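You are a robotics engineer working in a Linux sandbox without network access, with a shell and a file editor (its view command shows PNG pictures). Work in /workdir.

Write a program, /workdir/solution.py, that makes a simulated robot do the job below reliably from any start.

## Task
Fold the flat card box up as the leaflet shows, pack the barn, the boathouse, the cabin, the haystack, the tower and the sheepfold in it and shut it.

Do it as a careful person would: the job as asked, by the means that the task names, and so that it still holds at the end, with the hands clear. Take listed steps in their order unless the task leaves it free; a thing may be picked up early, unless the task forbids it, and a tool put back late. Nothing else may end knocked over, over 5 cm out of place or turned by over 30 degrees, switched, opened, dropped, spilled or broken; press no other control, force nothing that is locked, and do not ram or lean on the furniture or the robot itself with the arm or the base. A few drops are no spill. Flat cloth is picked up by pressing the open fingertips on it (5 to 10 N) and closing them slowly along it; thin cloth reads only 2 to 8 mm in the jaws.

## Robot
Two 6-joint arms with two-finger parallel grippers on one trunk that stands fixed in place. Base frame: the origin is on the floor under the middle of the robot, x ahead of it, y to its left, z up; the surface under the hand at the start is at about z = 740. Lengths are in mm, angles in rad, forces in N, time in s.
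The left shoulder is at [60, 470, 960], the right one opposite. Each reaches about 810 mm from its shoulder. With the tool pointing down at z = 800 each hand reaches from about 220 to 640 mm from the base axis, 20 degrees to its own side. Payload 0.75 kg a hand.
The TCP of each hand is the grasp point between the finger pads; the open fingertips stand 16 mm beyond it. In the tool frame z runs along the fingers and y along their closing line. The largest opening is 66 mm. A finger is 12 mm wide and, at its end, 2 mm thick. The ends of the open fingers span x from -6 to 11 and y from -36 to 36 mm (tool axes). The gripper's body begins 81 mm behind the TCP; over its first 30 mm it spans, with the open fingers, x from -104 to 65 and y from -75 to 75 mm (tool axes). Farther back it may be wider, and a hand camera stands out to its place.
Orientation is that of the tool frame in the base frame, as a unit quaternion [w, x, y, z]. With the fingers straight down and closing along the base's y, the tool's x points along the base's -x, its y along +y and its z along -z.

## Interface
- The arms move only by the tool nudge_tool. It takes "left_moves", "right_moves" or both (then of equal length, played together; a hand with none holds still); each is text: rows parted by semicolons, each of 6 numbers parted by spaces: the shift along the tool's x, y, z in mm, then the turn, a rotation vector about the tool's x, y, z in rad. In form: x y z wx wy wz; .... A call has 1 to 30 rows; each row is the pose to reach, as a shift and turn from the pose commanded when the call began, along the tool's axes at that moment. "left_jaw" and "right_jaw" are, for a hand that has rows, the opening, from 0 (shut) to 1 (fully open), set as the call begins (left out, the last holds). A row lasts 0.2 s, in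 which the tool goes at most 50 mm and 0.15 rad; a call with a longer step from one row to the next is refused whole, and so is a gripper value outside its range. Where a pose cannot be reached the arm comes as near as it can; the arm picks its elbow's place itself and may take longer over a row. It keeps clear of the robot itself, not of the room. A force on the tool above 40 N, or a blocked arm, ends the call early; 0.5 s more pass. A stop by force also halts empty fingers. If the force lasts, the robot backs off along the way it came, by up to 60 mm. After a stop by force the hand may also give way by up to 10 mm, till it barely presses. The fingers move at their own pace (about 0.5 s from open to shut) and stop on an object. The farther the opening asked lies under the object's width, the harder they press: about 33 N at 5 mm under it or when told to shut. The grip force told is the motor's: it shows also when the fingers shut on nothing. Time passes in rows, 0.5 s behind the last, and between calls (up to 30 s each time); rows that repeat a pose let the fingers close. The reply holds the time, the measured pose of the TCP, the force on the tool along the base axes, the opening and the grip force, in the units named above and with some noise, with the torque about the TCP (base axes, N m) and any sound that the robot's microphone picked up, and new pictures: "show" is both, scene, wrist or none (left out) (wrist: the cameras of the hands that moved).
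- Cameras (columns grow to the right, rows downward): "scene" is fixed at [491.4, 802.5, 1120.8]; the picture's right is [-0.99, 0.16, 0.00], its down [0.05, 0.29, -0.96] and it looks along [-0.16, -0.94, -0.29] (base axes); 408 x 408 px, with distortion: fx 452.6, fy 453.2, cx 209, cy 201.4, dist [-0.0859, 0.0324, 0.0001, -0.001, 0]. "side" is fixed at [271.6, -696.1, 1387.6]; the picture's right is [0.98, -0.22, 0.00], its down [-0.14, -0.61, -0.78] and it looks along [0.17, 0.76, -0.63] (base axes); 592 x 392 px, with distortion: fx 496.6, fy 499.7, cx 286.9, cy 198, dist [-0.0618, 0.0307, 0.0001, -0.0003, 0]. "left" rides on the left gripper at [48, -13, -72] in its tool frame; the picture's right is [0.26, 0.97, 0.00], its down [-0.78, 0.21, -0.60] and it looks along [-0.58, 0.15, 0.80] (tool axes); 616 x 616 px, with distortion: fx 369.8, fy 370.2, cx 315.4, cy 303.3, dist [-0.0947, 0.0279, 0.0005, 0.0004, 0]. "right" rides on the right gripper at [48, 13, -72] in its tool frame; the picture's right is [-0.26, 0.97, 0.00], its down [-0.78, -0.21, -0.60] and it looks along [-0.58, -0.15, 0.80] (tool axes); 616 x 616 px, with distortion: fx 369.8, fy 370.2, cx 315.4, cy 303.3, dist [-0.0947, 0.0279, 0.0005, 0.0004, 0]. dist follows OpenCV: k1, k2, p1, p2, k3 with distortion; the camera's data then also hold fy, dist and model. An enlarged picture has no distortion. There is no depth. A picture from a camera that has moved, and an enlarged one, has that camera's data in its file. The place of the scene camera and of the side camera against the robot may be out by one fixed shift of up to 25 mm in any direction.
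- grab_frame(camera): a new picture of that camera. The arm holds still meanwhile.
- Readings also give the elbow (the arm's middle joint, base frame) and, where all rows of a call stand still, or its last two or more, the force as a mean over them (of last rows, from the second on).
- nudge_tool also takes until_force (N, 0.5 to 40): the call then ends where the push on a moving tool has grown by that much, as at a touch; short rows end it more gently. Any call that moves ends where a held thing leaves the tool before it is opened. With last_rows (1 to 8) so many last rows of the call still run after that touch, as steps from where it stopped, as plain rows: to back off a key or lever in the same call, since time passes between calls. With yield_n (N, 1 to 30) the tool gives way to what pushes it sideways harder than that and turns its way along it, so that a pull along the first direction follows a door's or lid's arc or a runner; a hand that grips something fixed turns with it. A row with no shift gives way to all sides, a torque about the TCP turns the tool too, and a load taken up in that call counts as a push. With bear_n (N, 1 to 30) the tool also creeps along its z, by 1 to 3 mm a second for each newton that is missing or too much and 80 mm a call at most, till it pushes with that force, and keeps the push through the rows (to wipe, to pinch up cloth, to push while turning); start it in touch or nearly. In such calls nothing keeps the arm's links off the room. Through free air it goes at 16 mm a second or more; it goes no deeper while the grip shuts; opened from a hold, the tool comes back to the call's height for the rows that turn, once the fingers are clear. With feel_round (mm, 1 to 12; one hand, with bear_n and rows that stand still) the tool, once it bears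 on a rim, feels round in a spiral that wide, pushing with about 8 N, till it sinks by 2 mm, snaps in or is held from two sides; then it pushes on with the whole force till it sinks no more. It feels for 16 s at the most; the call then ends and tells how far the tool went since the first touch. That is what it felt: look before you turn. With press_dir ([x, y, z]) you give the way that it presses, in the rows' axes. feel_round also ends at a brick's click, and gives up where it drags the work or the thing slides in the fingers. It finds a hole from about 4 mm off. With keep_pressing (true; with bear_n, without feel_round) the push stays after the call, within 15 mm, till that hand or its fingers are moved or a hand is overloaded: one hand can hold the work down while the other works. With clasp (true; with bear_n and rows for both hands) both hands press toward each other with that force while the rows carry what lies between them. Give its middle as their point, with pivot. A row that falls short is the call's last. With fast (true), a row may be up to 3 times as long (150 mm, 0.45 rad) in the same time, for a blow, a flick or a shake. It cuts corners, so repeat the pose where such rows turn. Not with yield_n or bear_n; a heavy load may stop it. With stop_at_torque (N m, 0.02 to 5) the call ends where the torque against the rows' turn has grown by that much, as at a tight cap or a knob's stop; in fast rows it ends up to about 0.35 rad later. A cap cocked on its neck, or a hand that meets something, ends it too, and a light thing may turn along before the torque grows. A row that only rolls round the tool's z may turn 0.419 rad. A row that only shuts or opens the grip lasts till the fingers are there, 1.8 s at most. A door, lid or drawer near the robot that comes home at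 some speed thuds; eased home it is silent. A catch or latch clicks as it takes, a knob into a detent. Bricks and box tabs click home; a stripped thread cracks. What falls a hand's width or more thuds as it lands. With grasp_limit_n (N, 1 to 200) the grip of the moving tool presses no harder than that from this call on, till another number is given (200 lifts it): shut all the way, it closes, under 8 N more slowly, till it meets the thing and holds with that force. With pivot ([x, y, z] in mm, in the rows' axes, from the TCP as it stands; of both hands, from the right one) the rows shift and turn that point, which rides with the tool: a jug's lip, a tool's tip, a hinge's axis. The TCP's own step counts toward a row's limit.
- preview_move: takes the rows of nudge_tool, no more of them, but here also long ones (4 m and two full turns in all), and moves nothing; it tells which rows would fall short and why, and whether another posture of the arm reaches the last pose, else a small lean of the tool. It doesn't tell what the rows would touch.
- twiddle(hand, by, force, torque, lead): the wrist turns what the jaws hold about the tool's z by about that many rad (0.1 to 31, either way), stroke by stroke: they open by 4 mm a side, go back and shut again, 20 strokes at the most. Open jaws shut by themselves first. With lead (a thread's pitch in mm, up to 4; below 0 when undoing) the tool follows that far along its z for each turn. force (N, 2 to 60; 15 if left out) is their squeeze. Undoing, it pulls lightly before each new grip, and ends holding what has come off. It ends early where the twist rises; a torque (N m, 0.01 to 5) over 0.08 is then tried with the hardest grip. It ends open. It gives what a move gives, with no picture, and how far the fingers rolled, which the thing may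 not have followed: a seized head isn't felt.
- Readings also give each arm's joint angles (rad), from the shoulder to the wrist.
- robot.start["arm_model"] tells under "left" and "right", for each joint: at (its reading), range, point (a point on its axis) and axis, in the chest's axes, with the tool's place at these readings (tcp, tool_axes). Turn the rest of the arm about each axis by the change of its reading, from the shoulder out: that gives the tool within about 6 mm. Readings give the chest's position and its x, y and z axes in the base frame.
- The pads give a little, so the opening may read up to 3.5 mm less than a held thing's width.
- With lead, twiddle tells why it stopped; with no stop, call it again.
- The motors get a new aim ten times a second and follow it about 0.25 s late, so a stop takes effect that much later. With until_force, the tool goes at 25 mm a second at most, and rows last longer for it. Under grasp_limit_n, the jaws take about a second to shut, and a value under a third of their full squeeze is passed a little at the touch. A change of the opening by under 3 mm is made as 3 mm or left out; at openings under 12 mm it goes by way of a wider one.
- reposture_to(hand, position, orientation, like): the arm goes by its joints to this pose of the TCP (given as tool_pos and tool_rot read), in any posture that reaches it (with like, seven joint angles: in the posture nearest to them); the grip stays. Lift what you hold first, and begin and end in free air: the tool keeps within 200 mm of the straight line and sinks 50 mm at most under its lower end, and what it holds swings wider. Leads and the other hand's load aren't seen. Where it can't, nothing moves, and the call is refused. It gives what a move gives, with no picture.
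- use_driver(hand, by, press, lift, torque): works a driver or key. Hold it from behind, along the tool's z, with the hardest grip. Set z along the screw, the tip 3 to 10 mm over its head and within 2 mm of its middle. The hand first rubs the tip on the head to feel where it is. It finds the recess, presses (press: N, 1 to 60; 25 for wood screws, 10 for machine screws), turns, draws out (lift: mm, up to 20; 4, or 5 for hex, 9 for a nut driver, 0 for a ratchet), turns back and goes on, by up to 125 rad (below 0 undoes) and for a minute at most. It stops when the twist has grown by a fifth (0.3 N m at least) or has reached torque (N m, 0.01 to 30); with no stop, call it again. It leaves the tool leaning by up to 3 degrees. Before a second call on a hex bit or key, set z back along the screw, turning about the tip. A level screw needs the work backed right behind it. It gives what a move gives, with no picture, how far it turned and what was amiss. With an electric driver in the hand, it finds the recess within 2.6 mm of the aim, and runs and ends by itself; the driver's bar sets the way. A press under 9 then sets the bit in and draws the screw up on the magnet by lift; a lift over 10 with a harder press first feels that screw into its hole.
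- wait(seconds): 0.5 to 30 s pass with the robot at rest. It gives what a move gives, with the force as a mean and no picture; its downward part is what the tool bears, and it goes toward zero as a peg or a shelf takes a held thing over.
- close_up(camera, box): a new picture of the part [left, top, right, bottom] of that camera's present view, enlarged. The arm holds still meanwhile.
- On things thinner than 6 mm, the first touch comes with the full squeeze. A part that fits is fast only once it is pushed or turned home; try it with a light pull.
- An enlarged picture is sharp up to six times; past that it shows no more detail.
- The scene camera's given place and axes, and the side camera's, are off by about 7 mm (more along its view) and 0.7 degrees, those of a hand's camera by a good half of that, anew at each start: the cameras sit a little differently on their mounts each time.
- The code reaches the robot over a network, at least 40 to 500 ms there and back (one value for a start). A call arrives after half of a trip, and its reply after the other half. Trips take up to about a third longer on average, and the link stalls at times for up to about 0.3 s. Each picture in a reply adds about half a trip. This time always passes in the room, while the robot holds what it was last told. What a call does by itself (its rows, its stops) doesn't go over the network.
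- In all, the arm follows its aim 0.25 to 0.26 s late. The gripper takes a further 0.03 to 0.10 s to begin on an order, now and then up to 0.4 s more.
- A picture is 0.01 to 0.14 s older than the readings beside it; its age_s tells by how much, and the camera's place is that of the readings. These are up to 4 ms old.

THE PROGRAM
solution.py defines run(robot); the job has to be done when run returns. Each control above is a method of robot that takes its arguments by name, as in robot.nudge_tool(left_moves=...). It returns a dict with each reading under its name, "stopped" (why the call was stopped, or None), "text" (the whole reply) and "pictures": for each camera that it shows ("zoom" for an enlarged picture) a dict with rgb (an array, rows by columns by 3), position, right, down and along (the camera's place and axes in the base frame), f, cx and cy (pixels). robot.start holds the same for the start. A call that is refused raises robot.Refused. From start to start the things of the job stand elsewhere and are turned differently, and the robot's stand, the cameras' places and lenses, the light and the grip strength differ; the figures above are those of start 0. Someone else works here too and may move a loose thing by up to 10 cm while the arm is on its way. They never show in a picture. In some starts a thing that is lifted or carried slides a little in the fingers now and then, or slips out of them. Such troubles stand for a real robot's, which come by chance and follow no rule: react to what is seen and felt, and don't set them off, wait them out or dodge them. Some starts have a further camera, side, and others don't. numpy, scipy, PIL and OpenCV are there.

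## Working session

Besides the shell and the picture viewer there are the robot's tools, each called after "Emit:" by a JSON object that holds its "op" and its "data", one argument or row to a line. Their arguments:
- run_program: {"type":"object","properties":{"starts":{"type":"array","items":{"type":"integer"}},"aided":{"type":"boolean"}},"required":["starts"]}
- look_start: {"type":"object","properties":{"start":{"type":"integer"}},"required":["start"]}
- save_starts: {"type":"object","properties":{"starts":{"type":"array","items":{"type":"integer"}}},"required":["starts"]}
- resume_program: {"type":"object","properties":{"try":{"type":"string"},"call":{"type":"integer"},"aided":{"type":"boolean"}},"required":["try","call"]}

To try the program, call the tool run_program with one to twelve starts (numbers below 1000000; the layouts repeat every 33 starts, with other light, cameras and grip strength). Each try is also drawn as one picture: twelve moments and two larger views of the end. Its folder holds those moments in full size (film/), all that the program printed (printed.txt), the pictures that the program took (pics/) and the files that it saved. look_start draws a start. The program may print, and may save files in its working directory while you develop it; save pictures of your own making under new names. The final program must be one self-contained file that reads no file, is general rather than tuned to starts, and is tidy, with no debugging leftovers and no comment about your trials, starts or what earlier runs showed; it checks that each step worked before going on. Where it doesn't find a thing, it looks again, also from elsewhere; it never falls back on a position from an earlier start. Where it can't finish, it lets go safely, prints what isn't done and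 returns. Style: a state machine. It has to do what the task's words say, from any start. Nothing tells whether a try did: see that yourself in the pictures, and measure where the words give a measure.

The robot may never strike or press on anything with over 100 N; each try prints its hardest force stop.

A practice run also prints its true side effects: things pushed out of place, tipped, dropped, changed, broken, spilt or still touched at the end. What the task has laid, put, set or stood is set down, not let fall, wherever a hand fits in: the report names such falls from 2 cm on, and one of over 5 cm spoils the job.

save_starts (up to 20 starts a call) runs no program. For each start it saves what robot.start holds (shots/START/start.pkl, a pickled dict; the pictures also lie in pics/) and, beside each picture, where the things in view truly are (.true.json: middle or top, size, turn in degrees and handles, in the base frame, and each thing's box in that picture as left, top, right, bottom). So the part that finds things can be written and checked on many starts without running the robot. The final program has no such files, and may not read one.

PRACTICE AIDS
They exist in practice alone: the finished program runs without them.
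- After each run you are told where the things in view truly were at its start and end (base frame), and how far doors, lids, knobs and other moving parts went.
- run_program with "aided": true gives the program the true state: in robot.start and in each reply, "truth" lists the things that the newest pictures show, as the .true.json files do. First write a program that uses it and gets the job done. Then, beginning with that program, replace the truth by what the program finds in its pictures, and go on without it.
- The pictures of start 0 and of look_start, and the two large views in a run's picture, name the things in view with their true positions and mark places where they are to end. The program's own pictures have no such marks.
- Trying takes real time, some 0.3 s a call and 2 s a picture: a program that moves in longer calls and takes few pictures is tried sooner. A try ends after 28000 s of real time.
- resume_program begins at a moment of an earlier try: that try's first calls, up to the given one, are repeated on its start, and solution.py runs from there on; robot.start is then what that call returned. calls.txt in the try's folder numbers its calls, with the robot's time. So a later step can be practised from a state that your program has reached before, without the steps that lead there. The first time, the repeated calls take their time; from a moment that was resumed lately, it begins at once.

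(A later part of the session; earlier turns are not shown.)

```bash
cd /workdir; cat dev/ops.py
```

```text
def tool(z,cam):
    """fingers along z, own camera towards cam"""
    return frame(z,x=cam)
def hold(b,h,p,R,F=(0,0,-20),w=66,z0=70):
    b.m(h,b.at(R,[p[0],p[1],z0]),b.at(R,[p[0],p[1],12]),jaw=w); b.m(h,b.at(R,[p[0],p[1],4]),step=4)
    b.frozen=True; b.m(h,(b.at(R,[p[0],p[1],4]),[0,0,F[2]]),(b.at(R,[p[0],p[1],4]),F),step=4); b.frozen=False
def up(b,h,z=70):
    P=b.pose(h); b.m(h,P,step=5); P[2,3]+=z; b.m(h,P)
RH=tool(lean(0,-35),[0,1,0])
def drag(b,x,y,yaw=0):
    hold(b,'left',(0,20),RH,(0,0,-10)); G=inv(b.B)@T(Rz(yaw),[x,y,740]); P=G@b.pose('left'); d=G[:3,3]/np.linalg.norm(G[:3,3])
    b.m('left',(P,[0,0,-10]+6*d),step=10)
    if b.dry: b.B=b.B@G
    up(b,'left',30)
def hook(b,h,hinge,out,L,F=10,top=28,tilt=15,cam=None):
    """crease the panel that reaches L from hinge along out"""
    out=np.array(out,float); z=np.array([0,0,1.]); hinge=np.array([hinge[0],hinge[1],0.]); t=np.radians(tilt)
    R=frame(-out*np.sin(t)-z*np.cos(t),x=cam); side=int(np.sign(R[:,1]@out)); b.ts[h]=side; at=lambda p:b.at(R,p,side,66)
    b.m(h,at(hinge+out*(L+10)+70*z),at(hinge+out*(L+6)+8*z),jaw=66); b.m(h,at(hinge+out*(L+5)),step=3); b.frozen=True
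    b.m(h,(at(hinge+out*(L-.5)),-F*out),step=3); b.frozen=False; w=[]
    for a in np.radians(np.linspace(0,top,7)[1:]):
        u=out*np.cos(a)+z*np.sin(a); n=z*np.cos(a)-out*np.sin(a); w.append((at(hinge+(L-.5)*u),-F*u+min(4,a*12)*n))
    b.m(h,*w,step=3,hold=8); return R,side
def fold(b,h,hinge,out,L,R,side,a0,a1,r=37,Z='side',wait=0,back=35):
    out=np.array(out,float); z=np.array([0,0,1.]); hinge=np.array([hinge[0],hinge[1],1.5]); at=lambda p:b.at(R,p,side,66)
    U=lambda a:out*np.cos(np.radians(a))+z*np.sin(np.radians(a)); N=lambda a:U(a+90); dn=R[:,2]
    def P(a):
        k=np.clip((a-45)/35,0,1); return (1-k)*(hinge+L*U(a)-1.5*N(a)+min(11,L*U(a)[2]-2)*dn)+k*(hinge+r*U(a)-1.5*N(a))
    if a0<30: b.m(h,at(hinge+out*(L+12)+15*z),at(hinge+out*(L+6)+1*z),step=6)
    w=[(at(P(a)),4*N(a)-(3*U(a) if a<50 else 0)) for a in np.linspace(a0,a1,int((a1-a0)/7)+2)]
    b.m(h,*w,step=5,hold=2)
    if wait: b.call('wait',seconds=wait)
    b.look(Z,tag='push%d w%d'%(a1,wait))
    b.m(h,*[at(P(a)) for a in np.linspace(a1-10,back,6)],step=8)

def side(b,sx,Z):
    hg=(sx*81.5,-50); o=(sx,0,0); R,sd=hook(b,'right',hg,o,49,F=12,tilt=13,cam=(0,1,0)); b.look(Z,tag='hook')
    fold(b,'right',hg,o,49,R,sd,12,150,Z=Z,wait=8,back=70); up(b,'right',45); b.look(Z,tag='rel')
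def ear(b,h,sx,sy,a1,Z,ly=0,r=44,z=24,flip=1):
    n='RS' if sx>0 else 'LS'; A=b.ang.get(n,84); b.ts[h]=0
    def P(a,A,z=z):
        d=np.array([-sx*np.sin(np.radians(a)),sy*np.cos(np.radians(a)),0]); p=np.array([sx*(81.5+z/np.tan(np.radians(A))),sy*73.4,z])+r*d
        return b.at(tool([0,0,-1],flip*d),p)
    b.m(h,T(None,[0,0,60])@P(0,A),P(0,A),jaw=40); b.m(h,P(0,A),jaw=7)
    b.m(h,*[P(a,A+(88-A)*min(1,a/30)) for a in np.linspace(0,a1,15)[1:]],step=8,ang=0.14); b.call('wait',seconds=8); b.look(Z,tag='ear%d'%a1)
    b.m(h,*[P(a,86) for a in np.linspace(a1,82,6)[1:]],step=8,ang=0.14); b.m(h,P(82,86),T(None,[0,0,60])@P(82,86),jaw=25); b.look(Z,tag='rel')
def touch(b,h,at,p,sd,deep=5):
    """press the tip on the surface at p (z of p = expected); corrects DZ; leaves friction frozen"""
    p=np.array(p,float); z=np.array([0,0,1.]); b.m(h,at(p+3*z),step=4); b.m(h,at(p+1*z),step=2); b.frozen=True
    for i in range(3):
        b.m(h,at(p-deep*z),step=3,hold=1); e=b.tip(h,sd)[2]-p[2]; DZ[h]-=e; pr('touch %.1f'%e,b.f(h))
        if e>2.5-deep: break
def hook2(b,h,hinge,out,L,F=12,tops=(28,),tilt=13,cam=None,N=6,Z=None,step=3):
    out=np.array(out,float); z=np.array([0,0,1.]); hinge=np.array([hinge[0],hinge[1],0.]); t=np.radians(tilt)
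    R=frame(-out*np.sin(t)-z*np.cos(t),x=cam); side=int(np.sign(R[:,1]@out)); b.ts[h]=side; at=lambda p:b.at(R,p,side,66)
    b.m(h,at(hinge+out*(L+10)+np.clip(b.tip(h,side)[2],15,60)*z),at(hinge+out*(L+6)+10*z),jaw=66); touch(b,h,at,hinge+out*(L+5),side)
    b.m(h,(at(hinge+out*(L-.5)),-F*out-N*z),step=3); b.frozen=False; a0=0
    if Z: b.look(*Z,tag='edge')
    for top in tops:
        w=[]
        for a in np.radians(np.linspace(a0,top,int((top-a0)/4.7)+2)[1:]):
            u=out*np.cos(a)+z*np.sin(a); n=z*np.cos(a)-out*np.sin(a); w.append((at(hinge+(L-.5)*u),-F*u+min(3,a*12)*n))
        b.m(h,*w,step=step); a0=top
        if Z: b.look(*Z,tag='a%d'%top)
    return R,side
def snd(r): return [l for l in r['text'].split('\n') if not any(k in l for k in('left_','right_','chest','time','joints allow','stops so'))]
def azi(a): return np.array([np.cos(np.radians(a)),np.sin(np.radians(a)),0])
def side2(b,sx,Z,steps):
    hg=(sx*81.5,-50); o=(sx,0,0); R,sd=hook2(b,'right',hg,o,49,F=12,tops=(34,),cam=(0,1,0)); b.call('wait',seconds=1.5); b.look(Z,tag='hook')
    out=np.array(o,float); z=np.array([0,0,1.]); hinge=np.array([hg[0],hg[1],1.5]); at=lambda p:b.at(R,p,sd,66); L=49; r=38
    U=lambda a:out*np.cos(np.radians(a))+z*np.sin(np.radians(a)); N=lambda a:U(a+90); dn=R[:,2]
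    def P(a):
        k=np.clip((a-45)/35,0,1); return (1-k)*(hinge+L*U(a)-1.5*N(a)+min(11,L*U(a)[2]-2)*dn)+k*(hinge+r*U(a)-1.5*N(a))
    b.m('right',at(hinge+out*(L+10)+22*z),at(hinge+out*(L+6)+1*z),step=6); a0=12
    for a1,wt in steps:
        b.m('right',*[(at(P(a)),4*N(a)-(3*U(a) if a<50 else 0)) for a in np.linspace(a0,a1,int((a1-a0)/7)+2)],step=5,hold=2); a0=a1
        if wt: b.call('wait',seconds=wt)
        b.look(Z,tag='push%d'%a1)
    b.m('right',*[at(P(a)) for a in np.linspace(a1-10,70,6)],step=8); up(b,'right',45); b.look(Z,tag='rel')
def side3(b,sx,Z,a1=156,F=14):
    hold(b,'left',(-sx*22,-24),RH,(sx*7,0,-24),w=50)
    hg=(sx*81.5,-50); o=(sx,0,0); n='RS' if sx>0 else 'LS'
    for k in range(3):
        R,sd=hook2(b,'right',hg,o,49,F=F+2*k,tops=(34,),cam=(0,1,0),step=4); b.call('wait',seconds=1.5); b.look(Z,tag='hook')
        p=b.tip('right',sd); rr=np.hypot(abs(p[0])-81.5,p[2]); pr('r=%.1f'%rr)
        if rr>44: break
    out=np.array(o,float); z=np.array([0,0,1.]); hinge=np.array([hg[0],hg[1],1.5]); at=lambda p:b.at(R,p,sd,66); L=49; r=38
    U=lambda a:out*np.cos(np.radians(a))+z*np.sin(np.radians(a)); N=lambda a:U(a+90); dn=R[:,2]
    def P(a):
        k=np.clip((a-45)/35,0,1); return (1-k)*(hinge+L*U(a)-1.5*N(a)+min(11,L*U(a)[2]-2)*dn)+k*(hinge+r*U(a)-1.5*N(a))
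    b.m('right',at(hinge+out*(L+10)+22*z),at(hinge+out*(L+6)+1*z),step=6)
    up(b,'left',12); hold(b,'left',(-sx*18,52),RH,(sx*2,0,-20),w=50,z0=15)
    b.m('right',*[(at(P(a)),4*N(a)-(3*U(a) if a<50 else 0)) for a in np.linspace(12,a1,int((a1-12)/7)+2)],step=6,hold=2); c=a1
    for k in range(3):
        p=b.tip('right',sd)-hinge; a=np.degrees(np.arctan2(p[2],p@out))+2.3; pr('a=%.1f'%a)
        if a>a1-1.5: break
        c+=min(a1-a,10); b.m('right',(at(P(c)),4*N(c)),hold=2)
    b.call('wait',seconds=6); b.look(Z,tag='push')
    b.m('right',*[at(P(a)) for a in np.linspace(a1-10,70,6)],step=8); up(b,'right',45); b.look(Z,tag='rel')
def ear2(b,h,sx,sy,a1,Z,r=44,z=24,flip=1,rel=90):
    n='RS' if sx>0 else 'LS'; A=max(70,b.ang.get(n,90) or 90); b.ts[h]=0; a0=b.ang.get(n[0]+('FE' if sy<0 else 'BE'),-40)
    D=lambda a:np.array([-sx*np.sin(np.radians(a)),sy*np.cos(np.radians(a)),0])
    def P(a,A,off=0):
        p=np.array([sx*(81.5+z/np.tan(np.radians(A))),sy*73.4,z])+r*D(a); c=np.clip(a,-10,150)
        return b.at(tool([0,0,-1],flip*D(c)),p+off*D(c+90))
    b.m(h,T(None,[0,0,45])@P(a0,A),P(a0,A),jaw=36); b.m(h,*[P(a,88,14) for a in np.linspace(a0,0,4)],step=8); b.m(h,P(0,88),jaw=8,hold=1)
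    b.m(h,*[P(a,88) for a in np.linspace(0,a1,20)[1:]],step=8,ang=0.14); b.call('wait',seconds=6); b.look(Z,tag='ear%d'%a1)
    b.m(h,*[P(a,88) for a in np.linspace(a1,rel,8)[1:]],step=8,ang=0.14); b.m(h,P(rel,88),T(None,[0,0,60])@P(rel,88),jaw=25); b.look(Z,tag='rel')
def front_up(b,Z):
    sd=-1; X=-10; RL=tool(lean(0,-15),(0,1,0))
    t=lambda y,z,l,w=66:b.at(frame(lean(0,l),x=(-1,0,0)),[X,y,z],sd,w)
    up(b,'left',75); b.m('left',b.at(RL,[-81.5,-10,80]),b.at(RL,[-81.5,-10,24]),jaw=30); b.m('left',b.at(RL,[-81.5,-10,24]),jaw=0,hold=2); pr('pinch',b.wid('left'))
    b.ts['right']=sd; b.m('right',t(-200,60,30),t(-200,12,45),jaw=66); b.m('right',t(-198,5,45),step=4)
    b.m('left',b.at(RL,[-80,-10,50]),step=8); b.look(Z,tag='lift',upd=False)
    b.m('right',t(-166,5,45),step=8); b.m('left',b.at(RL,[-81.5,-10,27]),step=6); b.m('left',b.at(RL,[-81.5,-10,27]),jaw=30,hold=1); b.look(Z,tag='under',upd=False)
    b.m('left',b.at(RL,[-81.5,0,75])); hold(b,'left',(0,60),RH,(0,-3,-20)); b.look(Z,tag='held')
    arc=lambda a,r,l:t(-76.5-r*np.cos(np.radians(a))-1.5*np.sin(np.radians(a)),1.5+r*np.sin(np.radians(a)),l)
    b.m('right',arc(15,90,45),arc(30,88,40),arc(45,85,35),arc(60,80,30),step=7); b.look(Z,tag='60')
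    b.m('right',arc(75,75,25),arc(90,72,20),step=7); b.look(Z,tag='90'); b.mark('90')
    wt=lambda a,r:(t(-78+r*np.sin(np.radians(a)),50.6+r*np.cos(np.radians(a))+1.5*np.sin(np.radians(a)),20),8*np.array([0,np.cos(np.radians(a)),-np.sin(np.radians(a))]))
    b.m('right',*[wt(a,22) for a in(0,15,30,45,60)],step=4); b.call('wait',seconds=3); b.look(Z,tag='wt')
    b.m('right',t(-80,70,20),t(-130,60,25),t(-170,75,30),step=10); b.look(Z,tag='rel'); b.mark('fw')
def back_ear(b,sx,Z,a1=157):
    R=tool(lean(0,-25),(0,1,0)); b.ts['left']=0
    def P(a,z=30):
        a=np.radians(a); d=np.array([-np.sin(a),np.cos(a)]); m=np.array([np.cos(a),np.sin(a)]); c=np.array([-10.6*np.clip(3*m[0],-1,1),8.25-11.75*np.clip(3*m[1],-1,1)])
        p=np.array([81.5,73.4])+42*d+1.5*m-c; return b.at(R,[sx*p[0],p[1],z])
    b.m('left',P(-62,70),P(-62),jaw=0); b.m('left',*[(P(a),3*np.array([-sx*np.cos(np.radians(a)),-np.sin(np.radians(a)),0])) for a in np.linspace(-50,a1,22)],step=9); b.call('wait',seconds=6); b.look(Z,tag='ear')
    b.m('left',*[P(a) for a in np.linspace(a1-10,70,7)],P(70,70),step=10); b.look(Z,tag='rel')
def lidf(E,x,s,n):
    E=np.radians(E); return np.array([x,76.5,1.5])+(s+49.2)*np.array([0,np.cos(E),np.sin(E)])+n*np.array([0,-np.sin(E),np.cos(E)])
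def back_up(b,Z):
    R=frame(lean(0,-45),x=(-1,0,0)); sd=int(np.sign(R[1,1])); b.ts['left']=sd; t=lambda y,z,l=45:b.at(frame(lean(0,-l),x=(-1,0,0)),[0,y,z],sd,66)
    b.m('left',t(230,70),t(326,40),t(326,8),jaw=66)
    P=b.at(frame([0,0,-1],x=(-1,0,0)),[0,-73.5,15]); c=np.array([0,-78,0]); G=T(Rx(7),c-Rx(7)@c)
    b.m('right',(G@P,[0,0,-5]),step=3,ang=0.03); b.look(Z,tag='pitch',upd=False)
    b.m('left',t(288,8),step=10); b.m('right',(P,[0,0,-15]),step=3,ang=0.04); b.look(Z,tag='under',upd=False)
    b.m('left',*[t(*lidf(E,0,166,-1.5)[1:]) for E in np.arange(10,101,10)],step=14); b.call('wait',seconds=4); b.look(Z,tag='up')
    b.m('left',*[t(*lidf(E,0,166,-1.5)[1:]) for E in np.arange(90,39,-10)],t(*lidf(40,0,200,-1.5)[1:]),step=16); b.look(Z,tag='rel')
def lidax(E): E=np.radians(E); return np.array([1.,0,0]),np.array([0,np.cos(E),np.sin(E)]),np.array([0,-np.sin(E),np.cos(E)])
def cs(a): return np.cos(np.radians(a)),np.sin(np.radians(a))
def wing(b,sx,Z,E0=43,flip=-1,flip2=1,wend=20,first=True):
    b.ts['left']=0
    def P(be,s=103,E=E0,r=33):
        ex,es,en=lidax(E); c,n=cs(be); return b.at(frame(-es,x=flip*(sx*c*ex+n*en)),lidf(E,sx*(77+r*c),s,r*n))
    if first:
        b.m('left',P(0,205),P(0),jaw=60); b.m('left',P(0),jaw=0,hold=2)
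        b.m('left',*[P(a) for a in np.linspace(0,108,15)[1:]],ang=0.14); b.call('wait',seconds=2); b.look(Z,tag='roll')
        b.m('left',*[P(a) for a in np.linspace(108,62,7)[1:]],ang=0.14); b.m('left',P(62),P(62,205),jaw=30); b.look(Z,tag='rel')
    def Q(xB,w,rho,E=70,s=103):
        ex,es,en=lidax(E); c,n=cs(rho); tau=rho*(0.25 if flip2>0 else 0.38); ct,st=cs(tau)
        R=frame(-(es*ct-en*st),x=flip2*(-c*sx*ex+n*en)); cl=R[:,1]*np.sign(R[:,1]@en)
        pA=lidf(E,sx*(xB-w*abs(cl[0])),s,-1.5-5*n); return b.at(R,pA+cl*w/2)
    b.m('left',Q(125,66,56,36,205),Q(125,66,56,36),jaw=66); b.m('left',*[Q(120,66,56,E) for E in(45,55,65,70)])
    b.m('left',Q(72,66,56),step=8)
    b.m('left',Q(62,44,45),jaw=44,step=8); b.m('left',Q(52,30,25),jaw=30,step=8)
    b.m('left',Q(43,wend,0),jaw=wend,step=8,hold=2); b.call('wait',seconds=5); pr(b.wid('left')); b.look(Z,tag='s5')
    b.m('left',*[Q(40,52,0,E) for E in(70,60,50,42)],jaw=52); b.m('left',Q(40,52,0,42,205)); b.look(Z,tag='rel')
def flap1(b,Z,g1=85,E=40):
    def P(g,r=14,E=E):
        ex,es,en=lidax(E); c,n=cs(g); d=c*es+n*en; return b.at(frame(-d,x=-ex),lidf(E,0,142.9,0)+r*d)
    b.m('left',P(0,65,42),P(0,14,42),jaw=60); b.m('left',P(0,14,42),jaw=0,hold=2)
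    b.m('left',*[P(a) for a in np.linspace(0,g1,12)[1:]],ang=0.14); b.call('wait',seconds=3); b.look(Z,tag='roll')
    b.m('left',*[P(a) for a in np.linspace(g1,45,6)[1:]],ang=0.14); b.m('left',P(45),P(45,70),jaw=30); b.look(Z,tag='rel')
def flap2(b,Z,wend=9):
    def Q(sB,nB,tau,w=37,E=70):
        ex,es,en=lidax(E); c,n=cs(tau); R=frame(-c*es+n*en,x=-ex); return b.at(R,lidf(E,0,sB-w/2*n,nB-w/2*c))
    b.m('left',Q(215,20,20,E=38),Q(175,5,40,E=38),Q(163,22,45,E=38),jaw=37); b.m('left',*[Q(163,22,45,E=E) for E in(48,58,70)]); b.look(Z,tag='in')
    b.m('left',Q(155,30.5,28),Q(144,33,17),Q(132,32,8),step=7); b.look(Z,tag='110')
    b.m('left',Q(120,23,3,25),jaw=25,step=6); b.m('left',Q(111,wend-1.5,0,wend),jaw=wend,step=6,hold=3); b.call('wait',seconds=6); pr(b.wid('left')); b.look(Z,tag='shut')
    b.m('left',Q(115,52,0,56),jaw=56); b.m('left',*[Q(135,52,0,56,E) for E in(62,52,42)],Q(190,48,0,56,42)); b.look(Z,tag='rel')
def lidp(phi,s,n=-1.5,x=0):
    c,k=cs(phi); return np.array([x,76.5-s*c-n*k,50.7+s*k-n*c])
def close(b,Z,w=22,bias=6):
    def V(phi,el,gap=0,E=None):
        crest=lidp(phi,142.9,0) if E is None else lidf(E,0,142.9,0); c,n=cs(el); ph=phi if E is None else 180-E
        bc,bn=cs(180-ph-41); inn=-np.array([0,bc,bn])
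        return b.at(frame([0,-c,-n],x=(-1,0,0)),crest+inn*(w/2-2+bias-gap))
    b.ts['left']=0
    b.m('left',V(0,25,50,E=42),V(0,25,8,E=42),jaw=w); b.m('left',V(0,30,3,E=52),V(0,40,2,E=65),V(0,52,1,E=78),V(90,60),V(80,66),step=12); b.look(Z,tag='80')
    R=frame([0,0,-1],x=(-1,0,0)); P=b.pose('right'); b.m('right',P); b.m('right',b.at(R,[0,-73.5,18]),jaw=26,hold=1); b.m('right',b.at(R,[0,-75,57]),b.at(R,[0,-200,70]),b.at(R,[0,-270,100])); b.look(Z,tag='free'); b.mark('free')
    b.m('left',V(70,68),V(60,70),V(50,70),step=8); b.look(Z,tag='50')
    RA=frame(lean(0,-20),x=(-1,0,0)); A=lambda phi,s,F=0:(b.at(RA,lidp(phi,s),int(np.sign(RA[1,1])),w),[0,0,-F])
    for ph,s_ in((40,130),(28,132),(16,133),(6,133)):
        r=b.m('left',A(ph,s_,1),step=6); pr(snd(r)); b.look(Z,tag='phi%d'%ph)
    r=b.m('left',A(0,133,10),step=3,hold=3); pr(snd(r)); b.look(Z,tag='home'); b.mark('home')
    b.m('left',A(1,133)); b.m('left',A(10,133),A(30,133),A(50,150),A(70,190),step=8); b.look(Z,tag='rel'); b.call('wait',seconds=8); b.look(Z,tag='rel')
def d2(a): return np.array([0,*cs(a)])
def close2(b,Z,F=50,w=36,rr=18,Fend=106):
    def toolL(el): return frame(-d2(el),x=(-1,0,0))
    fr=-int(np.sign(toolL(60)[1,1])); b.ts['left']=fr
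    def V(E,Fz=0,gap=0):
        crest=lidf(E,0,142.9,0) if E<=90 else lidp(180-E,142.9,0); el=np.clip(E+F/2-90,12,65); k=np.sin(np.radians(el+90-E))/np.sin(np.radians(F))
        p=crest+np.clip(w*k,6,24)*d2(E+F)+(1.5+gap)*d2(E+F-90); return (b.at(toolL(el),p,fr,w),[0,0,-Fz])
    b.m('left',V(40,0,50),V(40,0,6),jaw=w); b.m('left',*[V(E) for E in(50,60,70,80,90,100)],V(110,2),step=12); b.look(Z,tag='70')
    R=frame([0,0,-1],x=(-1,0,0)); P=b.pose('right'); b.m('right',P); b.m('right',b.at(R,[0,-73.5,18]),jaw=26,hold=1); b.m('right',b.at(R,[0,-75,57]),b.at(R,[0,-200,70]))
    RR=frame(d2(-35),x=(-1,0,0)); b.ts['right']=0; b.m('right',b.at(RR,[0,-150,120]),jaw=0); b.look(Z,tag='free'); b.mark('free')
    b.m('left',V(120,2),V(130,2),V(140,1),step=8); b.look(Z,tag='40')
    S=lambda phi,s,el,w,N=0:(b.at(toolL(el),lidp(phi,s),fr,w),N*d2(-90-phi))
    b.m('left',S(32,146,58,w),step=6); b.m('left',S(30,100,60,62,1),S(28,52,60,62,2),jaw=62,step=12); b.look(Z,tag='slid'); 
    def St(phi,Fy=0,N=3,w=62,zb=36):
        B=np.array([0,78.,zb]); s=np.linspace(20,80,241); A=np.array([lidp(phi,v) for v in s]); A=A[np.argmin(np.abs(np.linalg.norm(A-B,axis=1)-w))]
        el=np.degrees(np.arctan2(B[1]-A[1],A[2]-B[2])); return (b.at(toolL(el),A,fr,w),N*d2(-90-phi)+[0,-Fy,0])
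    b.m('left',St(27),step=4); b.look(Z,tag='straddle'); b.mark('straddle')
    def Fp(phi,F,f=0,gap=0): a=180-phi+F; return (b.at(RR,lidp(phi,142.9,0)+rr*d2(a)+(1.5+gap)*d2(a-90)),f*d2(a+90))
    b.m('right',Fp(27,45,0,25),Fp(27,45,0,4),step=10)
    b.mv({'left':[St(27,f) for f in(0,3,6,7)],'right':[Fp(27,a,f) for a,f in((50,1),(70,4),(90,7),(Fend,8))]},step=4,hold=2); b.look(Z,tag='flap')
    b.mv({'left':[St(p,7) for p in(22,17,12)],'right':[Fp(p,Fend,8) for p in(22,17,12)]},step=4,hold=2); b.look(Z,tag='in'); b.mark('in')
    b.mv({'left':[St(12,0)]*2,'right':[Fp(12,Fend,0,4),Fp(12,Fend,0,45)]},step=8); b.look(Z,tag='off')
    r=b.m('left',St(6,0,8),St(0,0,10),step=3,hold=3); pr(snd(r)); b.look(Z,tag='home'); b.mark('home')
    r=b.m('left',St(0,0,0)); P=St(0)[0]; b.m('left',T(None,[0,8,8])@P,T(None,[0,40,70])@P,step=8); b.look(Z,tag='rel'); b.call('wait',seconds=15); b.look(Z,tag='rel')
def toolyz(el): return frame(-d2(el),x=(-1,0,0))
def close3(b,Z,Fend=110,rr=19):
    fr=-int(np.sign(toolyz(60)[1,1])); b.ts['left']=fr; w=62
    R=frame([0,0,-1],x=(-1,0,0)); P=b.pose('right'); b.m('right',P); b.m('right',b.at(R,[0,-73.5,18]),jaw=26,hold=1); b.m('right',b.at(R,[0,-75,62]))
    RR=toolyz(148); rs=int(np.sign(RR[1,1])); b.ts['right']=rs; H=lambda y,z:b.at(RR,[0,y,z],rs,24)
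    b.m('right',H(-76,72),H(-73,58),jaw=24); b.m('right',H(-73,53),step=3); b.frozen=True; b.m('right',(H(-73,52.5),[0,0,-18])); b.frozen=False; b.look(Z,tag='hold')
    def St(phi,Fy=0,N=3,zb=36,yb=78.):
        B=np.array([0,yb,zb]); s=np.linspace(20,80,241); A=np.array([lidp(phi,v) for v in s]); A=A[np.argmin(np.abs(np.linalg.norm(A-B,axis=1)-w))]
        el=np.degrees(np.arctan2(B[1]-A[1],A[2]-B[2])); return (b.at(toolyz(el),A,fr,w),N*d2(-90-phi)+[0,-Fy,0])
    L=lambda E,s,el,n=-1.5:(b.at(toolyz(el),lidf(E,0,s,n) if E<=90 else lidp(180-E,s,n),fr,w),(2.5 if n>-2 else 0)*d2(E+90))
    b.m('left',L(42,190,25,-70),L(42,100,25,-25),jaw=w); b.m('left',*[L(E,s,el) for E,s,el in((45,92,25),(55,80,25),(65,70,25),(78,60,25),(90,54,25),(105,52,28),(120,50,33),(135,49,40))],St(30,yb=80),step=9); b.m('left',St(30),hold=2); b.look(Z,tag='straddle',upd=False); b.mark('straddle')
    b.m('right',H(-73,53)); b.m('right',H(-76,57),H(-125,70),step=12); b.look(Z,tag='free',upd=False)
    def V(phi,F,w,f=0,gap=0,back=0):
        crest=lidp(phi,142.9,0); a=180-phi+F; B=crest+rr*d2(a)+1.5*d2(a-90); s=np.linspace(60,143,333); A=np.array([lidp(phi,v) for v in s]); A=A[np.argmin(np.abs(np.linalg.norm(A-B,axis=1)-w))]
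        el=90+np.degrees(np.arctan2(A[2]-B[2],A[1]-B[1])); return (b.at(toolyz(el),A+gap*d2(el),rs,w),f*d2(a+90)+1.2*(gap==0)*d2(-90-phi))
    b.m('right',b.at(toolyz(125),[0,-125,165]),V(30,46,38,0,25),jaw=38); b.m('right',V(30,48,38),V(23,52,38,1),step=5); b.look(Z,tag='V',upd=False); b.mark('V')
    for F,w_,f in((72,34,4),(92,30,7),(Fend,26,8)):
        b.mv({'left':[St(30,f,0)],'right':[V(23,F,w_,f)]},jaw={'right':w_},step=3,hold=2); b.look(Z,tag='F%d'%F,upd=False)
    b.mv({'left':[St(30,8,0)]*2,'right':[V(p,Fend,26,8) for p in(17,11)]},step=4,hold=2); b.look(Z,tag='in',upd=False); b.mark('in')
    A=lambda phi,F=0:(b.at(toolyz(122),lidp(phi,122),rs,52),[0,0,-F])
    b.mv({'left':[St(30,1,0)],'right':[A(11,1)]},jaw={'right':52},hold=2); b.look(Z,tag='off',upd=False)
    r=b.m('right',A(5,3),A(0,4),step=3,hold=3); pr(snd(r)); b.look(Z,tag='home',upd=False); r=b.m('right',A(0,12),hold=3); pr(snd(r)); b.look(Z,tag='home',upd=False); b.mark('home')
    P=St(30)[0]; b.m('left',T(None,[0,10,5])@P,T(None,[0,50,70])@P,step=10); b.m('right',A(0)); b.m('right',A(4),T(None,[0,-90,80])@A(4)[0],step=8); b.look(Z,tag='rel'); b.call('wait',seconds=20); b.look(Z,tag='rel')
```

```bash
cd /workdir; cat tools/flatfit.py tools/common.py tools/clear.py tools/dry2.py
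```

```text
from common import *
from scipy.optimize import least_squares
from scipy.ndimage import map_coordinates
HALF=np.array([(26,-178.5),(28,-181),(59,-181),(61,-178.5),(74,-178.5),(77,-132.4),(77,-125.6),(81.5,-125.6),(81.5,-74),(83,-74),(83,-131),(118,-131),(128,-112),(129,-73.3),(130.5,-73.3),(130.5,73.3),(129,73.3),(129,109),(120,128.5),(85,128.5),(85,74),(81.5,74),(81.5,125.7),(78,125.7),(78,130),(88,133),(99,142),(110,158),(119,176),(119,245),(79,260),(79,268.6),(74,268.6),(63,309)],float)
SLOT=np.array([(26,-72.5),(26,-68),(62,-68),(62,-72.5)],float)
def loops(H=HALF,S=SLOT):
    return [np.vstack([H,(H*[-1,1])[::-1]]),S,(S*[-1,1])[::-1]]
def samples(Ls,step=3,minlen=8):
    P=[];N=[];I=[]
    for k,Lp in enumerate(Ls):
        for i in range(len(Lp)):
            a,b=Lp[i],Lp[(i+1)%len(Lp)]; l=np.linalg.norm(b-a)
            if l<minlen: continue
            n=max(1,int(l/step)); t=(b-a)/l
            for s in (np.arange(n)+.5)/n:
                if min(s,1-s)*l<1.5: continue
                P.append(a+s*(b-a)); N.append([t[1],-t[0]]); I.append((k,i,s))
    return np.array(P),np.array(N),I
def cardness(rgb):
    f=cv2.GaussianBlur(rgb.astype(np.float32),(0,0),0.8); return f[...,0]-f[...,2], f
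def masks(p):
    c,f=cardness(p['rgb']); s=c/(f[...,0]+8); dark=f.max(2)<85
    return s,dark,f
def fit(p,C,B,H=HALF,S=SLOT,coarse=True):
    s,dark,f=masks(p); card=((s>0.33)&~dark&(f[...,1]>0.62*f[...,0])&(s<0.62)).astype(np.uint8)
    big=cv2.morphologyEx(dark.astype(np.uint8),cv2.MORPH_OPEN,np.ones((13,13))); big=cv2.dilate(big,np.ones((9,9)))
    card=cv2.morphologyEx(card,cv2.MORPH_CLOSE,np.ones((7,7)))
    P,N,I=samples(loops(H,S)); W=np.c_[P,np.full(len(P),3)]@B[:3,:3].T+B[:3,3]; WN=np.c_[N,N[:,0]*0]@B[:3,:3].T
    outer=np.array([(i[0]==0) and not(80<abs(q[0])<86 and abs(q[1])<126) for i,q in zip(I,P)])
    h,w=s.shape
    def ok(uv,C): 
        m=(uv[:,0]>3)&(uv[:,0]<w-4)&(uv[:,1]>3)&(uv[:,1]<h-4)&((W-C[:3,3])@C[:3,2]>20)
        m[m]=big[uv[m,1].astype(int),uv[m,0].astype(int)]==0; return m
    if coarse:
        sc=np.where(big>0,0,np.where(card>0,1.,-1.)).astype(np.float32); sc=cv2.GaussianBlur(sc,(0,0),3)
        best=[]
        for a in np.arange(-9,9.1,1.5):
         for b in np.arange(-9,9.1,1.5):
          for c in np.arange(-8,8.1,2):
            C1=C@T(cv2.Rodrigues(np.radians([a,b,c]))[0]); 
            g=lambda X:map_coordinates(sc,proj(p,C1,X)[:,::-1].T,order=0)
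            best.append(((g(W[outer][::3]-7*WN[outer][::3])-g(W[outer][::3]+7*WN[outer][::3])).sum(),a,b,c))
        _,a,b,c=max(best); C=C@T(rv(np.radians([a,b,c])))
    c=f[...,0]-f[...,2]
    for rad in ((20,12,8,5,3,2.5,2.5) if coarse else (3,2.5,2.5)):
        uv=proj(p,C,W); m=ok(uv,C)
        if rad>4: m&=outer
        d=proj(p,C,W+WN*0.5)-uv; t=proj(p,C,W+np.cross(WN,[0,0,1])*0.5)-uv; n=np.c_[t[:,1],-t[:,0]]; n/=np.linalg.norm(n,axis=1)[:,None]; n*=np.sign((n*d).sum(1))[:,None]
        o=np.arange(-rad-1,rad+1.01,0.5); Q=uv[m,None]+n[m,None]*o[None,:,None]
        v=map_coordinates(c,[Q[...,1],Q[...,0]],order=1,mode='nearest'); g=v[:,:-4]-v[:,4:]; k=g[:,1:-1].argmax(1)+1; r=np.arange(len(k))
        g0,g1,g2=g[r,k-1],g[r,k],g[r,k+1]; off=o[k+2]+0.5*np.clip(0.5*(g0-g2)/np.minimum(g0-2*g1+g2,-1e-6),-1,1)
        good=g1>12; idx=np.where(m)[0][good]; tg=uv[idx]+n[idx]*off[good,None]
        facing=((C[:3,3]-W[idx])*WN[idx]).sum(1)/np.abs(C[2,3]-743)
        wt=np.where(facing>0.15,0.3,1)
        fn=lambda x:((proj(p,C@T(rv(x[:3]/300),x[3:]),W[idx])-tg)*n[idx]).sum(1)*wt
        sol=least_squares(fn,np.zeros(6),loss='cauchy',f_scale=max(0.5,rad/6)); C=C@T(rv(sol.x[:3]/300),sol.x[3:])
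    return C,dict(I=[I[i] for i in idx],tg=tg,n=n[idx],wt=wt,res=sol.fun,W=W[idx],J=sol.jac)
import sys; sys.path.insert(0,'/workdir/dev')
from lib import *
def camT(p): 
    R=np.column_stack([p['right'],p['down'],p['along']]); u,_,vt=np.linalg.svd(R); return T(u@vt,p['position'])
def proj(p,C,X):
    X=np.asarray(X,float); Y=(X-C[:3,3])@C[:3,:3]; x=Y[...,0]/Y[...,2]; y=Y[...,1]/Y[...,2]
    d=p.get('dist'); 
    if d is not None:
        r=np.minimum(x*x+y*y,2.5); k=1+d[0]*r+d[1]*r*r
        x,y=x*k+2*d[2]*x*y+d[3]*(r+2*x*x),y*k+d[2]*(r+2*y*y)+2*d[3]*x*y
    return np.stack([p['f']*x+p['cx'],p.get('fy',p['f'])*y+p['cy']],-1)
def rect(p,C,B,x0,x1,y0,y1,s,z=3):
    xs=np.arange(x0,x1,1/s); ys=np.arange(y1,y0,-1/s); X,Y=np.meshgrid(xs,ys)
    P=np.stack([X,Y,X*0+z],-1)@B[:3,:3].T+B[:3,3]; uv=proj(p,C,P).astype(np.float32)
    return cv2.remap(p['rgb'],uv[...,0],uv[...,1],cv2.INTER_CUBIC)
def plots(series,out='/workdir/v/a.png',W=280,H=240):
    ims=[]
    for x,y in series:
        x=np.asarray(x);y=np.asarray(y); im=np.full((H,W,3),255,np.uint8); x0,x1,y0,y1=min(x.min(),0),max(x.max(),0),min(y.min(),0),max(y.max(),0)
        u=lambda a:int(15+(a-x0)/(x1-x0+1e-9)*(W-30)); v=lambda a:int(H-20-(a-y0)/(y1-y0+1e-9)*(H-40))
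        cv2.line(im,(u(0),0),(u(0),H),(200,200,200)); cv2.line(im,(0,v(0)),(W,v(0)),(200,200,200))
        for a,b in zip(x,y): cv2.circle(im,(u(a),v(b)),1,(200,0,0),-1)
        cv2.putText(im,'x %.2f..%.2f y %.2f..%.2f'%(x0,x1,y0,y1),(3,12),0,0.42,(0,0,0)); cv2.rectangle(im,(0,0),(W,H),0); ims.append(im)
    cv2.imwrite(out,np.hstack(ims))
"""clearance model of the gripper (dev only)"""
import numpy as np
from scipy.spatial import cKDTree
def boxpts(x,y,z,d=9):
    g=[np.linspace(a,b,max(2,int((b-a)/d)+1)) for a,b in(x,y,z)]; P=np.stack(np.meshgrid(*g,indexing='ij'),-1); m=np.ones(P.shape[:3],bool); m[1:-1,1:-1,1:-1]=False
    return P[m]
BODY=np.vstack([boxpts((-35,25),(-78,78),(-105,-72)),boxpts((-32,32),(-35,35),(-215,-97)),boxpts((25,65),(-22,22),(-95,-66)),boxpts((-120,-60),(-30,30),(-135,-90)),boxpts((-60,-35),(-15,15),(-125,-100))])
def finger():
    P=[]
    for z in np.arange(17,-72,-4.):
        s=min(17-z,65)/65; x0,x1=-3.5-28.5*s,7+18*s; t=2+25*min(17-z,52)/52; u=min(17-z,52)*0.07
        P+=[(x,y,z) for x in np.linspace(x0,x1,5) for y in(u,t)]
    return np.array(P)
FING=finger()
def fingers(w): return np.vstack([(FING+[0,w/2,0]),(FING+[0,w/2,0])*[1,-1,1]])
def hand(A,w,pt):
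    P=np.vstack([fingers(w),BODY])@A[:3,:3].T+A[:3,3]; el,wr=pt[2],pt[3]; ax=(wr-el)/300; a=np.cross(ax,[0,0,1.]); a/=np.linalg.norm(a); b=np.cross(ax,a)
    F=np.array([el+ax*s+28*(np.cos(t)*a+np.sin(t)*b) for s in np.arange(0,320,15) for t in np.arange(0,6.2,0.785)])
    return np.vstack([P,F])
NF=2*len(FING)
def plate(P): return np.linalg.norm(np.stack([np.maximum(P[:,0]-180,0),np.maximum(np.maximum(P[:,2]-833,788-P[:,2]),0)],1),axis=1).min()
def between(P,Q): return cKDTree(P).query(Q)[0].min()
"""dry run with a perfect fake robot: reach and clearances between pictures"""
import sys,pickle,os; sys.path.insert(0,'/workdir/tools'); os.chdir('/tmp')
import numpy as np, clear
from scipy.spatial.transform import Rotation as Ro
G={}; exec(open('/workdir/solution.py').read(),G)
class Fake:
    class Refused(Exception): pass
    def __init__(s,n):
        s.start=pickle.load(open('/workdir/shots/%d/start.pkl'%n,'rb')); s.A={h:G['Arm'](h,s.start) for h in('left','right')}; s.P={h:a.reading for h,a in s.A.items()}; s.w={h:66 for h in s.A}; s.worst={}; s.t=0
    def reply(s):
        r=dict(text='',stopped=None,time=s.t)
        for h,P in s.P.items():
            q=Ro.from_matrix(P[:3,:3]).as_quat(); r.update({h+'_tool_pos':P[:3,3],h+'_tool_rot':q[[3,0,1,2]],h+'_gripper_width':s.w[h],h+'_ft_force':[0,0,0],h+'_gripper_force':0})
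        return r
    def nudge_tool(s,**k):
        P0=dict(s.P); R={h:[np.array(r.split(),float) for r in k[h+'_moves'].split(';')] for h in s.P if h+'_moves' in k}; n=len(next(iter(R.values()))); s.t+=0.2*n+0.7
        for h in R:
            if h+'_jaw' in k: s.w[h]=66*k[h+'_jaw']
        for i in range(n):
            for h in R:
                P=P0[h]@G['pose'](G['rotation'](R[h][i][3:]),R[h][i][:3]); d,a=G['gap'](P,s.P[h]); assert d<50 and a<0.15; s.P[h]=P
            if i%2 and i<n-1: continue
            X={}
            for h,a in s.A.items():
                q,room=a.solve(s.P[h]); X[h]=clear.hand(s.P[h],s.w[h],a.chain(q)[2])
                if h in R:
                    for kk,v in(('plate',clear.plate(X[h])),('table',X[h][clear.NF:,2].min()-740),('tip',X[h][:,2].min()-740),('room',room),('q5lo',np.degrees(q[4]))): s.worst[kk]=min(s.worst.get(kk,999),v)
            s.worst['hands']=min(s.worst.get('hands',999),clear.between(X['left'],X['right']))
        return s.reply()
    def wait(s,seconds): s.t+=seconds; return s.reply()
    def show(s,tag):
        print('%-12s t%4.0f'%(tag,s.t),' '.join('%s %.0f'%kv for kv in s.worst.items())); s.worst={}
    def grab_frame(s,camera):
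        s.t+=0.3; s.show(camera); C=s.P[camera]@s.A[camera].given_mount
        return dict(pictures={camera:dict(s.start['pictures'][camera],position=C[:3,3],right=C[:3,0],down=C[:3,1],along=C[:3,2])})
if __name__=='__main__':
    f=Fake(int(sys.argv[1]) if len(sys.argv)>1 else 19); G['DRY']=f; G['run'](f); f.show('end')
```

```bash
cd /workdir; for f in 27 28 29 30 36; do echo "## e$f"; cat dev/e$f.py | cut -c1-400; done; python3 - <<'E'
import pickle
d=pickle.load(open('runs/055_start13/log.pkl','rb'))
l=d['log'][0]
print({k:(v if k!='rgb' else v.shape) for k,v in l['pic'].items()})
for k,v in l['truth'].items(): print(k,v)
E
```

```text
## e27
def run(robot):
    b=Rig(robot); b.resume('043_start19','fw'); sd=-1
    Z=b.zoom('side',[0,-70,30],120)
    up(b,'left',15); hold(b,'left',(0,105),RH,(0,-3,-18),z0=20)
    t=lambda y,z,l,w=56:b.at(frame(lean(0,l),x=(-1,0,0)),[0,y,z],sd,w)
    u=lambda y,z,l,w=56:b.at(frame(lean(0,l),x=(-1,0,0)),[0,y,z],-sd,w)
    b.m('right',t(-195,70,30),jaw=56); b.m('right',u(-150,80,35)); b.look(Z,tag='s')
    b.m('right',u(-115,84,35),u(-80,92,35),u(-55,89,32),step=5); b.look(Z,tag='r')
    b.m('right',u(-39,75,20),u(-33,63,8),u(-31,52,0),step=5); b.look(Z,tag='r')
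    b.m('right',u(-31,36,0),step=5); b.look(Z,tag='r'); b.mark('r')
    for y,z,w in((-83,30,46),(-79,24,37),(-78,20,28),(-78,17,19)):
        r=b.m('right',t(y,z,0,w),jaw=w,step=3,grasp_limit_n=20,hold=2); b.look(Z,tag='w%d'%w); pr(b.wid('right'),b.last['right_gripper_force'],snd(r))
    r=b.m('right',t(-78,17,0,9),jaw=0,hold=15); pr(b.wid('right'),b.last['right_gripper_force'],snd(r)); b.look(Z,tag='shut'); b.mark('shut')
    b.m('right',b.pose('right')); b.m('right',b.pose('right'),jaw=25,hold=3); b.look(Z,tag='open'); b.mark('open')
    b.done()
## e28
def run(robot):
    b=Rig(robot); b.resume('044_start19','open'); sd=-1
    Z=b.zoom('side',[0,-70,30],120)
    t=lambda y,z,l,w=56:b.at(frame(lean(0,l),x=(-1,0,0)),[0,y,z],sd,w)
    b.m('right',t(-79,24,0,34),jaw=34,hold=3,grasp_limit_n=200); b.m('right',t(-78.5,11,0,32),step=4); b.look(Z,tag='low')
    for w in(24,16,0):
        r=b.m('right',t(-78,11,0,max(w,9)),jaw=w,step=3,hold=3); pr(b.wid('right'),b.last['right_gripper_force'],snd(r)); b.look(Z,tag='w%d'%w)
    b.mark('shut')
    b.m('right',b.pose('right')); b.m('right',b.pose('right'),jaw=30,hold=3); b.look(Z,tag='open'); b.mark('open')
    b.done()
## e29
def run(robot):
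    b=Rig(robot); b.resume('045_start19','shut'); sd=-1
    Z=b.zoom('side',[0,-70,30],100)
    t=lambda y,z,l,w=56:b.at(frame(lean(0,l),x=(-1,0,0)),[0,y,z],sd,w)
    def rep(r,tag): pr(b.wid('right'),b.last['right_gripper_force'],snd(r)); b.look(Z,tag=tag)
    for g in(12,6,3):
        rep(b.m('right',t(-78,11,0,9),jaw=0,hold=5,grasp_limit_n=g),'g%d'%g)
    rep(b.m('right',(t(-78,7,0,9),[0,0,-4]),step=2,hold=3),'down')
    rep(b.m('right',t(-78,14,0,9),jaw=0,hold=5,grasp_limit_n=10),'g10')
    rep(b.m('right',(t(-78,7,0,9),[0,0,-12]),step=2,hold=3),'down')
    b.mark('shut')
    b.m('right',b.pose('right')); b.m('right',b.pose('right'),jaw=40,hold=3); b.look(Z,tag='open'); b.mark('open')
    b.done()
## e30
def run(robot):
    b=Rig(robot); b.resume('046_start19','open')
    Z=b.zoom('side',[0,40,30],170); R=frame([0,0,-1],x=(-1,0,0)); b.ts['right']=0
    b.m('right',b.at(R,[0,-73.5,62]),grasp_limit_n=200); b.m('right',b.at(R,[0,-70.5,58]),jaw=0,hold=2)
    r=b.m('right',(b.at(R,[0,-70.5,52]),[0,0,-22]),step=3,hold=3); pr(snd(r)); b.look(Z,tag='crest')
    b.m('right',b.at(R,[0,-73.5,60])); b.look(Z,tag='off'); b.m('right',b.at(R,[0,-73.5,60]),b.at(R,[0,-73.5,15]),jaw=30); b.m('right',b.at(R,[0,-73.5,15]),jaw=0,hold=2); b.m('right',(b.at(R,[0,-73.5,15]),[0,0,-15]))
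    up(b,'left',70); b.look(Z,tag='pinch')
    back_ear(b,1,Z); back_ear(b,-1,Z); b.mark('bears')
    back_up(b,'side'); b.mark('bw')
    b.done()
## e36
def run(robot):
    b=Rig(robot); b.resume('053_start19','V'); b.B=T(Rz(3.7),[377,-35,740]); Z=b.zoom('side',[0,-20,50],130); rr=17; rs=b.ts['right']
    def V(phi,F,w,f=0,gap=0,back=0):
        crest=lidp(phi,142.9,0); a=180-phi+F; B=crest+rr*d2(a)+1.5*d2(a-90); s=np.linspace(60,143,333); A=np.array([lidp(phi,v) for v in s]); A=A[np.argmin(np.abs(np.linalg.norm(A-B,axis=1)-w))]
        el=90+np.degrees(np.arctan2(A[2]-B[2],A[1]-B[1])); return (b.at(toolyz(el),A+gap*d2(el),rs,w),f*d2(a+90)+1.2*(gap==0)*d2(-90-phi))
    for F,w_,f in((75,33,3),(92,29,4),(104,26,4)):
        b.m('right',V(22,F,w_,f),jaw=w_,step=3,hold=2); b.look(Z,tag='F%d'%F,upd=False)
    b.m('right',*[V(p,104,26,4) for p in(15,9)],step=4,hold=2); b.look(Z,tag='in',upd=False); b.mark('in')
    p=b.tip('right',rs); y=p[1]; pr(p)
    A=lambda z,el,F=0:(b.at(toolyz(el),[0,y,z],rs,26),[0,0,-F])
    b.m('right',A(p[2],105,2),A(p[2]-3,88,3),ang=0.06,hold=2); b.look(Z,tag='off',upd=False)
    r=b.m('right',A(60,88,4),A(52.2,88,5),step=3,hold=3); pr(snd(r)); b.look(Z,tag='home',upd=False); r=b.m('right',A(52.2,88,14),hold=3); pr(snd(r)); b.look(Z,tag='home',upd=False); b.mark('home')
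    P=b.pose('left'); b.m('left',T(None,[0,10,5])@P,T(None,[0,50,70])@P,step=10); b.look(Z,tag='left'); b.m('right',A(52,88)); b.m('right',A(62,88),step=3); b.look(Z,tag='rel');b.m('right',A(150,100)); b.look(Z,tag='rel'); b.call('wait',seconds=20); b.look(Z,tag='rel')
    b.done()
{'position': array([ 236.4,   85.3, 1108.7]), 'right': array([-0.2579,  0.9661,  0.0088]), 'down': array([0.7753, 0.2015, 0.5987]), 'along': array([ 0.5766,  0.1612, -0.801 ]), 'f': 369.8, 'cx': 315.4, 'cy': 303.3, 'fy': 370.2, 'dist': array([-0.0947,  0.0279,  0.0005,  0.0004,  0.    ]), 'model': 'radial', 'age_s': 0.038, 'rgb': (616, 616, 3)}
flat card box {'name': 'flat card box', 'centre': [349.0, -4.0, 741.0], 'size': [163.0, 153.0, 3.0], 'yaw': -11.0, 'tilt': 0, 'foot_top_z': [740.0, 743.0]}
barn {'name': 'barn', 'centre': [594.0, 213.0, 752.0], 'size': [38.0, 24.0, 24.0], 'yaw': -130.0, 'tilt': 0, 'foot_top_z': [740.0, 764.0]}
inside {'name': 'flat card box inside', 'top': [349.0, -3.0, 743.0], 'size': [136.0, 116.0], 'yaw': -11.0}
boathouse {'name': 'boathouse', 'centre': [590.0, -82.0, 752.0], 'size': [34.0, 22.0, 24.0], 'yaw': -43.0, 'tilt': 0, 'foot_top_z': [740.0, 764.0]}
cabin {'name': 'cabin', 'centre': [537.0, 254.0, 751.0], 'size': [28.0, 20.0, 22.0], 'yaw': 68.0, 'tilt': 0, 'foot_top_z': [740.0, 762.0]}
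haystack {'name': 'haystack', 'centre': [539.0, -19.0, 752.0], 'size': [28.0, 28.0, 24.0], 'yaw': 90.0, 'tilt': 0, 'foot_top_z': [740.0, 764.0]}
tower {'name': 'tower', 'centre': [588.0, 42.0, 751.0], 'size': [30.0, 24.0, 22.0], 'yaw': -109.0, 'tilt': 0, 'foot_top_z': [740.0, 762.0]}
sheepfold {'name': 'sheepfold', 'centre': [551.0, -194.0, 748.0], 'size': [34.0, 24.0, 17.0], 'yaw': 98.0, 'tilt': 0, 'foot_top_z': [740.0, 757.0]}
wall top {'name': 'flat card box wall top', 'centre': [324.0, -131.0, 741.0], 'moves': 'turns', 'axis': [-0.98, 0.19, 0.0], 'pivot': [325.0, -127.0, 741.0], 'now': -0.0, 'shut_open': [90.0, 0.0]}
front wall {'name': 'flat card box front wall', 'centre': [329.0, -104.0, 741.0], 'moves': 'turns', 'axis': [-0.98, 0.19, 0.0], 'pivot': [334.0, -79.0, 741.0], 'now': -0.0, 'shut_open': [90.0, 0.0]}
inner wall {'name': 'flat card box inner wall', 'centre': [318.0, -158.0, 741.0], 'handles': [[315.0, -174.0, 741.0]], 'moves': 'turns', 'axis': [-0.98, 0.19, 0.0], 'pivot': [323.0, -134.0, 741.0], 'now': 0.0, 'shut_open': [90.0, 0.0]}
left front ear {'name': 'flat card box left front ear', 'centre': [225.0, -84.0, 741.0], 'handles': [[230.0, -108.0, 741.0]], 'moves': 'turns', 'axis': [-0.98, 0.19, 0.0], 'pivot': [230.0, -55.0, 741.0], 'now': -0.0, 'shut_open': [90.0, 0.0]}
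left back ear {'name': 'flat card box left back ear', 'centre': [265.0, 115.0, 741.0], 'handles': [[278.0, 134.0, 741.0]], 'moves': 'turns', 'axis': [0.98, -0.19, 0.0], 'pivot': [259.0, 88.0, 741.0], 'now': 0.0, 'shut_open': [90.0, 0.0]}
back wall {'name': 'flat card box back wall', 'centre': [369.0, 95.0, 741.0], 'moves': 'turns', 'axis': [0.98, -0.19, 0.0], 'pivot': [364.0, 71.0, 741.0], 'now': -0.0, 'shut_open': [90.0, 0.0]}
left side {'name': 'flat card box left side', 'centre': [245.0, 16.0, 741.0], 'moves': 'turns', 'axis': [0.19, 0.98, 0.0], 'pivot': [269.0, 12.0, 741.0], 'now': -0.0, 'shut_open': [90.0, 0.0]}
left lid wing {'name': 'flat card box left lid wing', 'centre': [294.0, 211.0, 741.0], 'handles': [[282.0, 225.0, 741.0]], 'moves': 'turns', 'axis': [0.19, 0.98, 0.0], 'pivot': [312.0, 204.0, 741.0], 'now': 0.0, 'shut_open': [90.0, 0.0]}
```

```bash
cd /workdir; cat > /tmp/a.py <<'E'
import pickle,cv2,numpy as np
rows=[]
for s in (12,19,45,8,13,52):
    d=pickle.load(open('runs/055_start%d/log.pkl'%s,'rb'))
    rows.append(np.vstack([cv2.resize(d['log'][i]['pic']['rgb'],None,fx=.5,fy=.5,interpolation=cv2.INTER_AREA) for i in range(4)]))
cv2.imwrite('v/a.png',np.hstack(rows)[...,::-1])
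E
python3 /tmp/a.py
```

```text
(no output)
```

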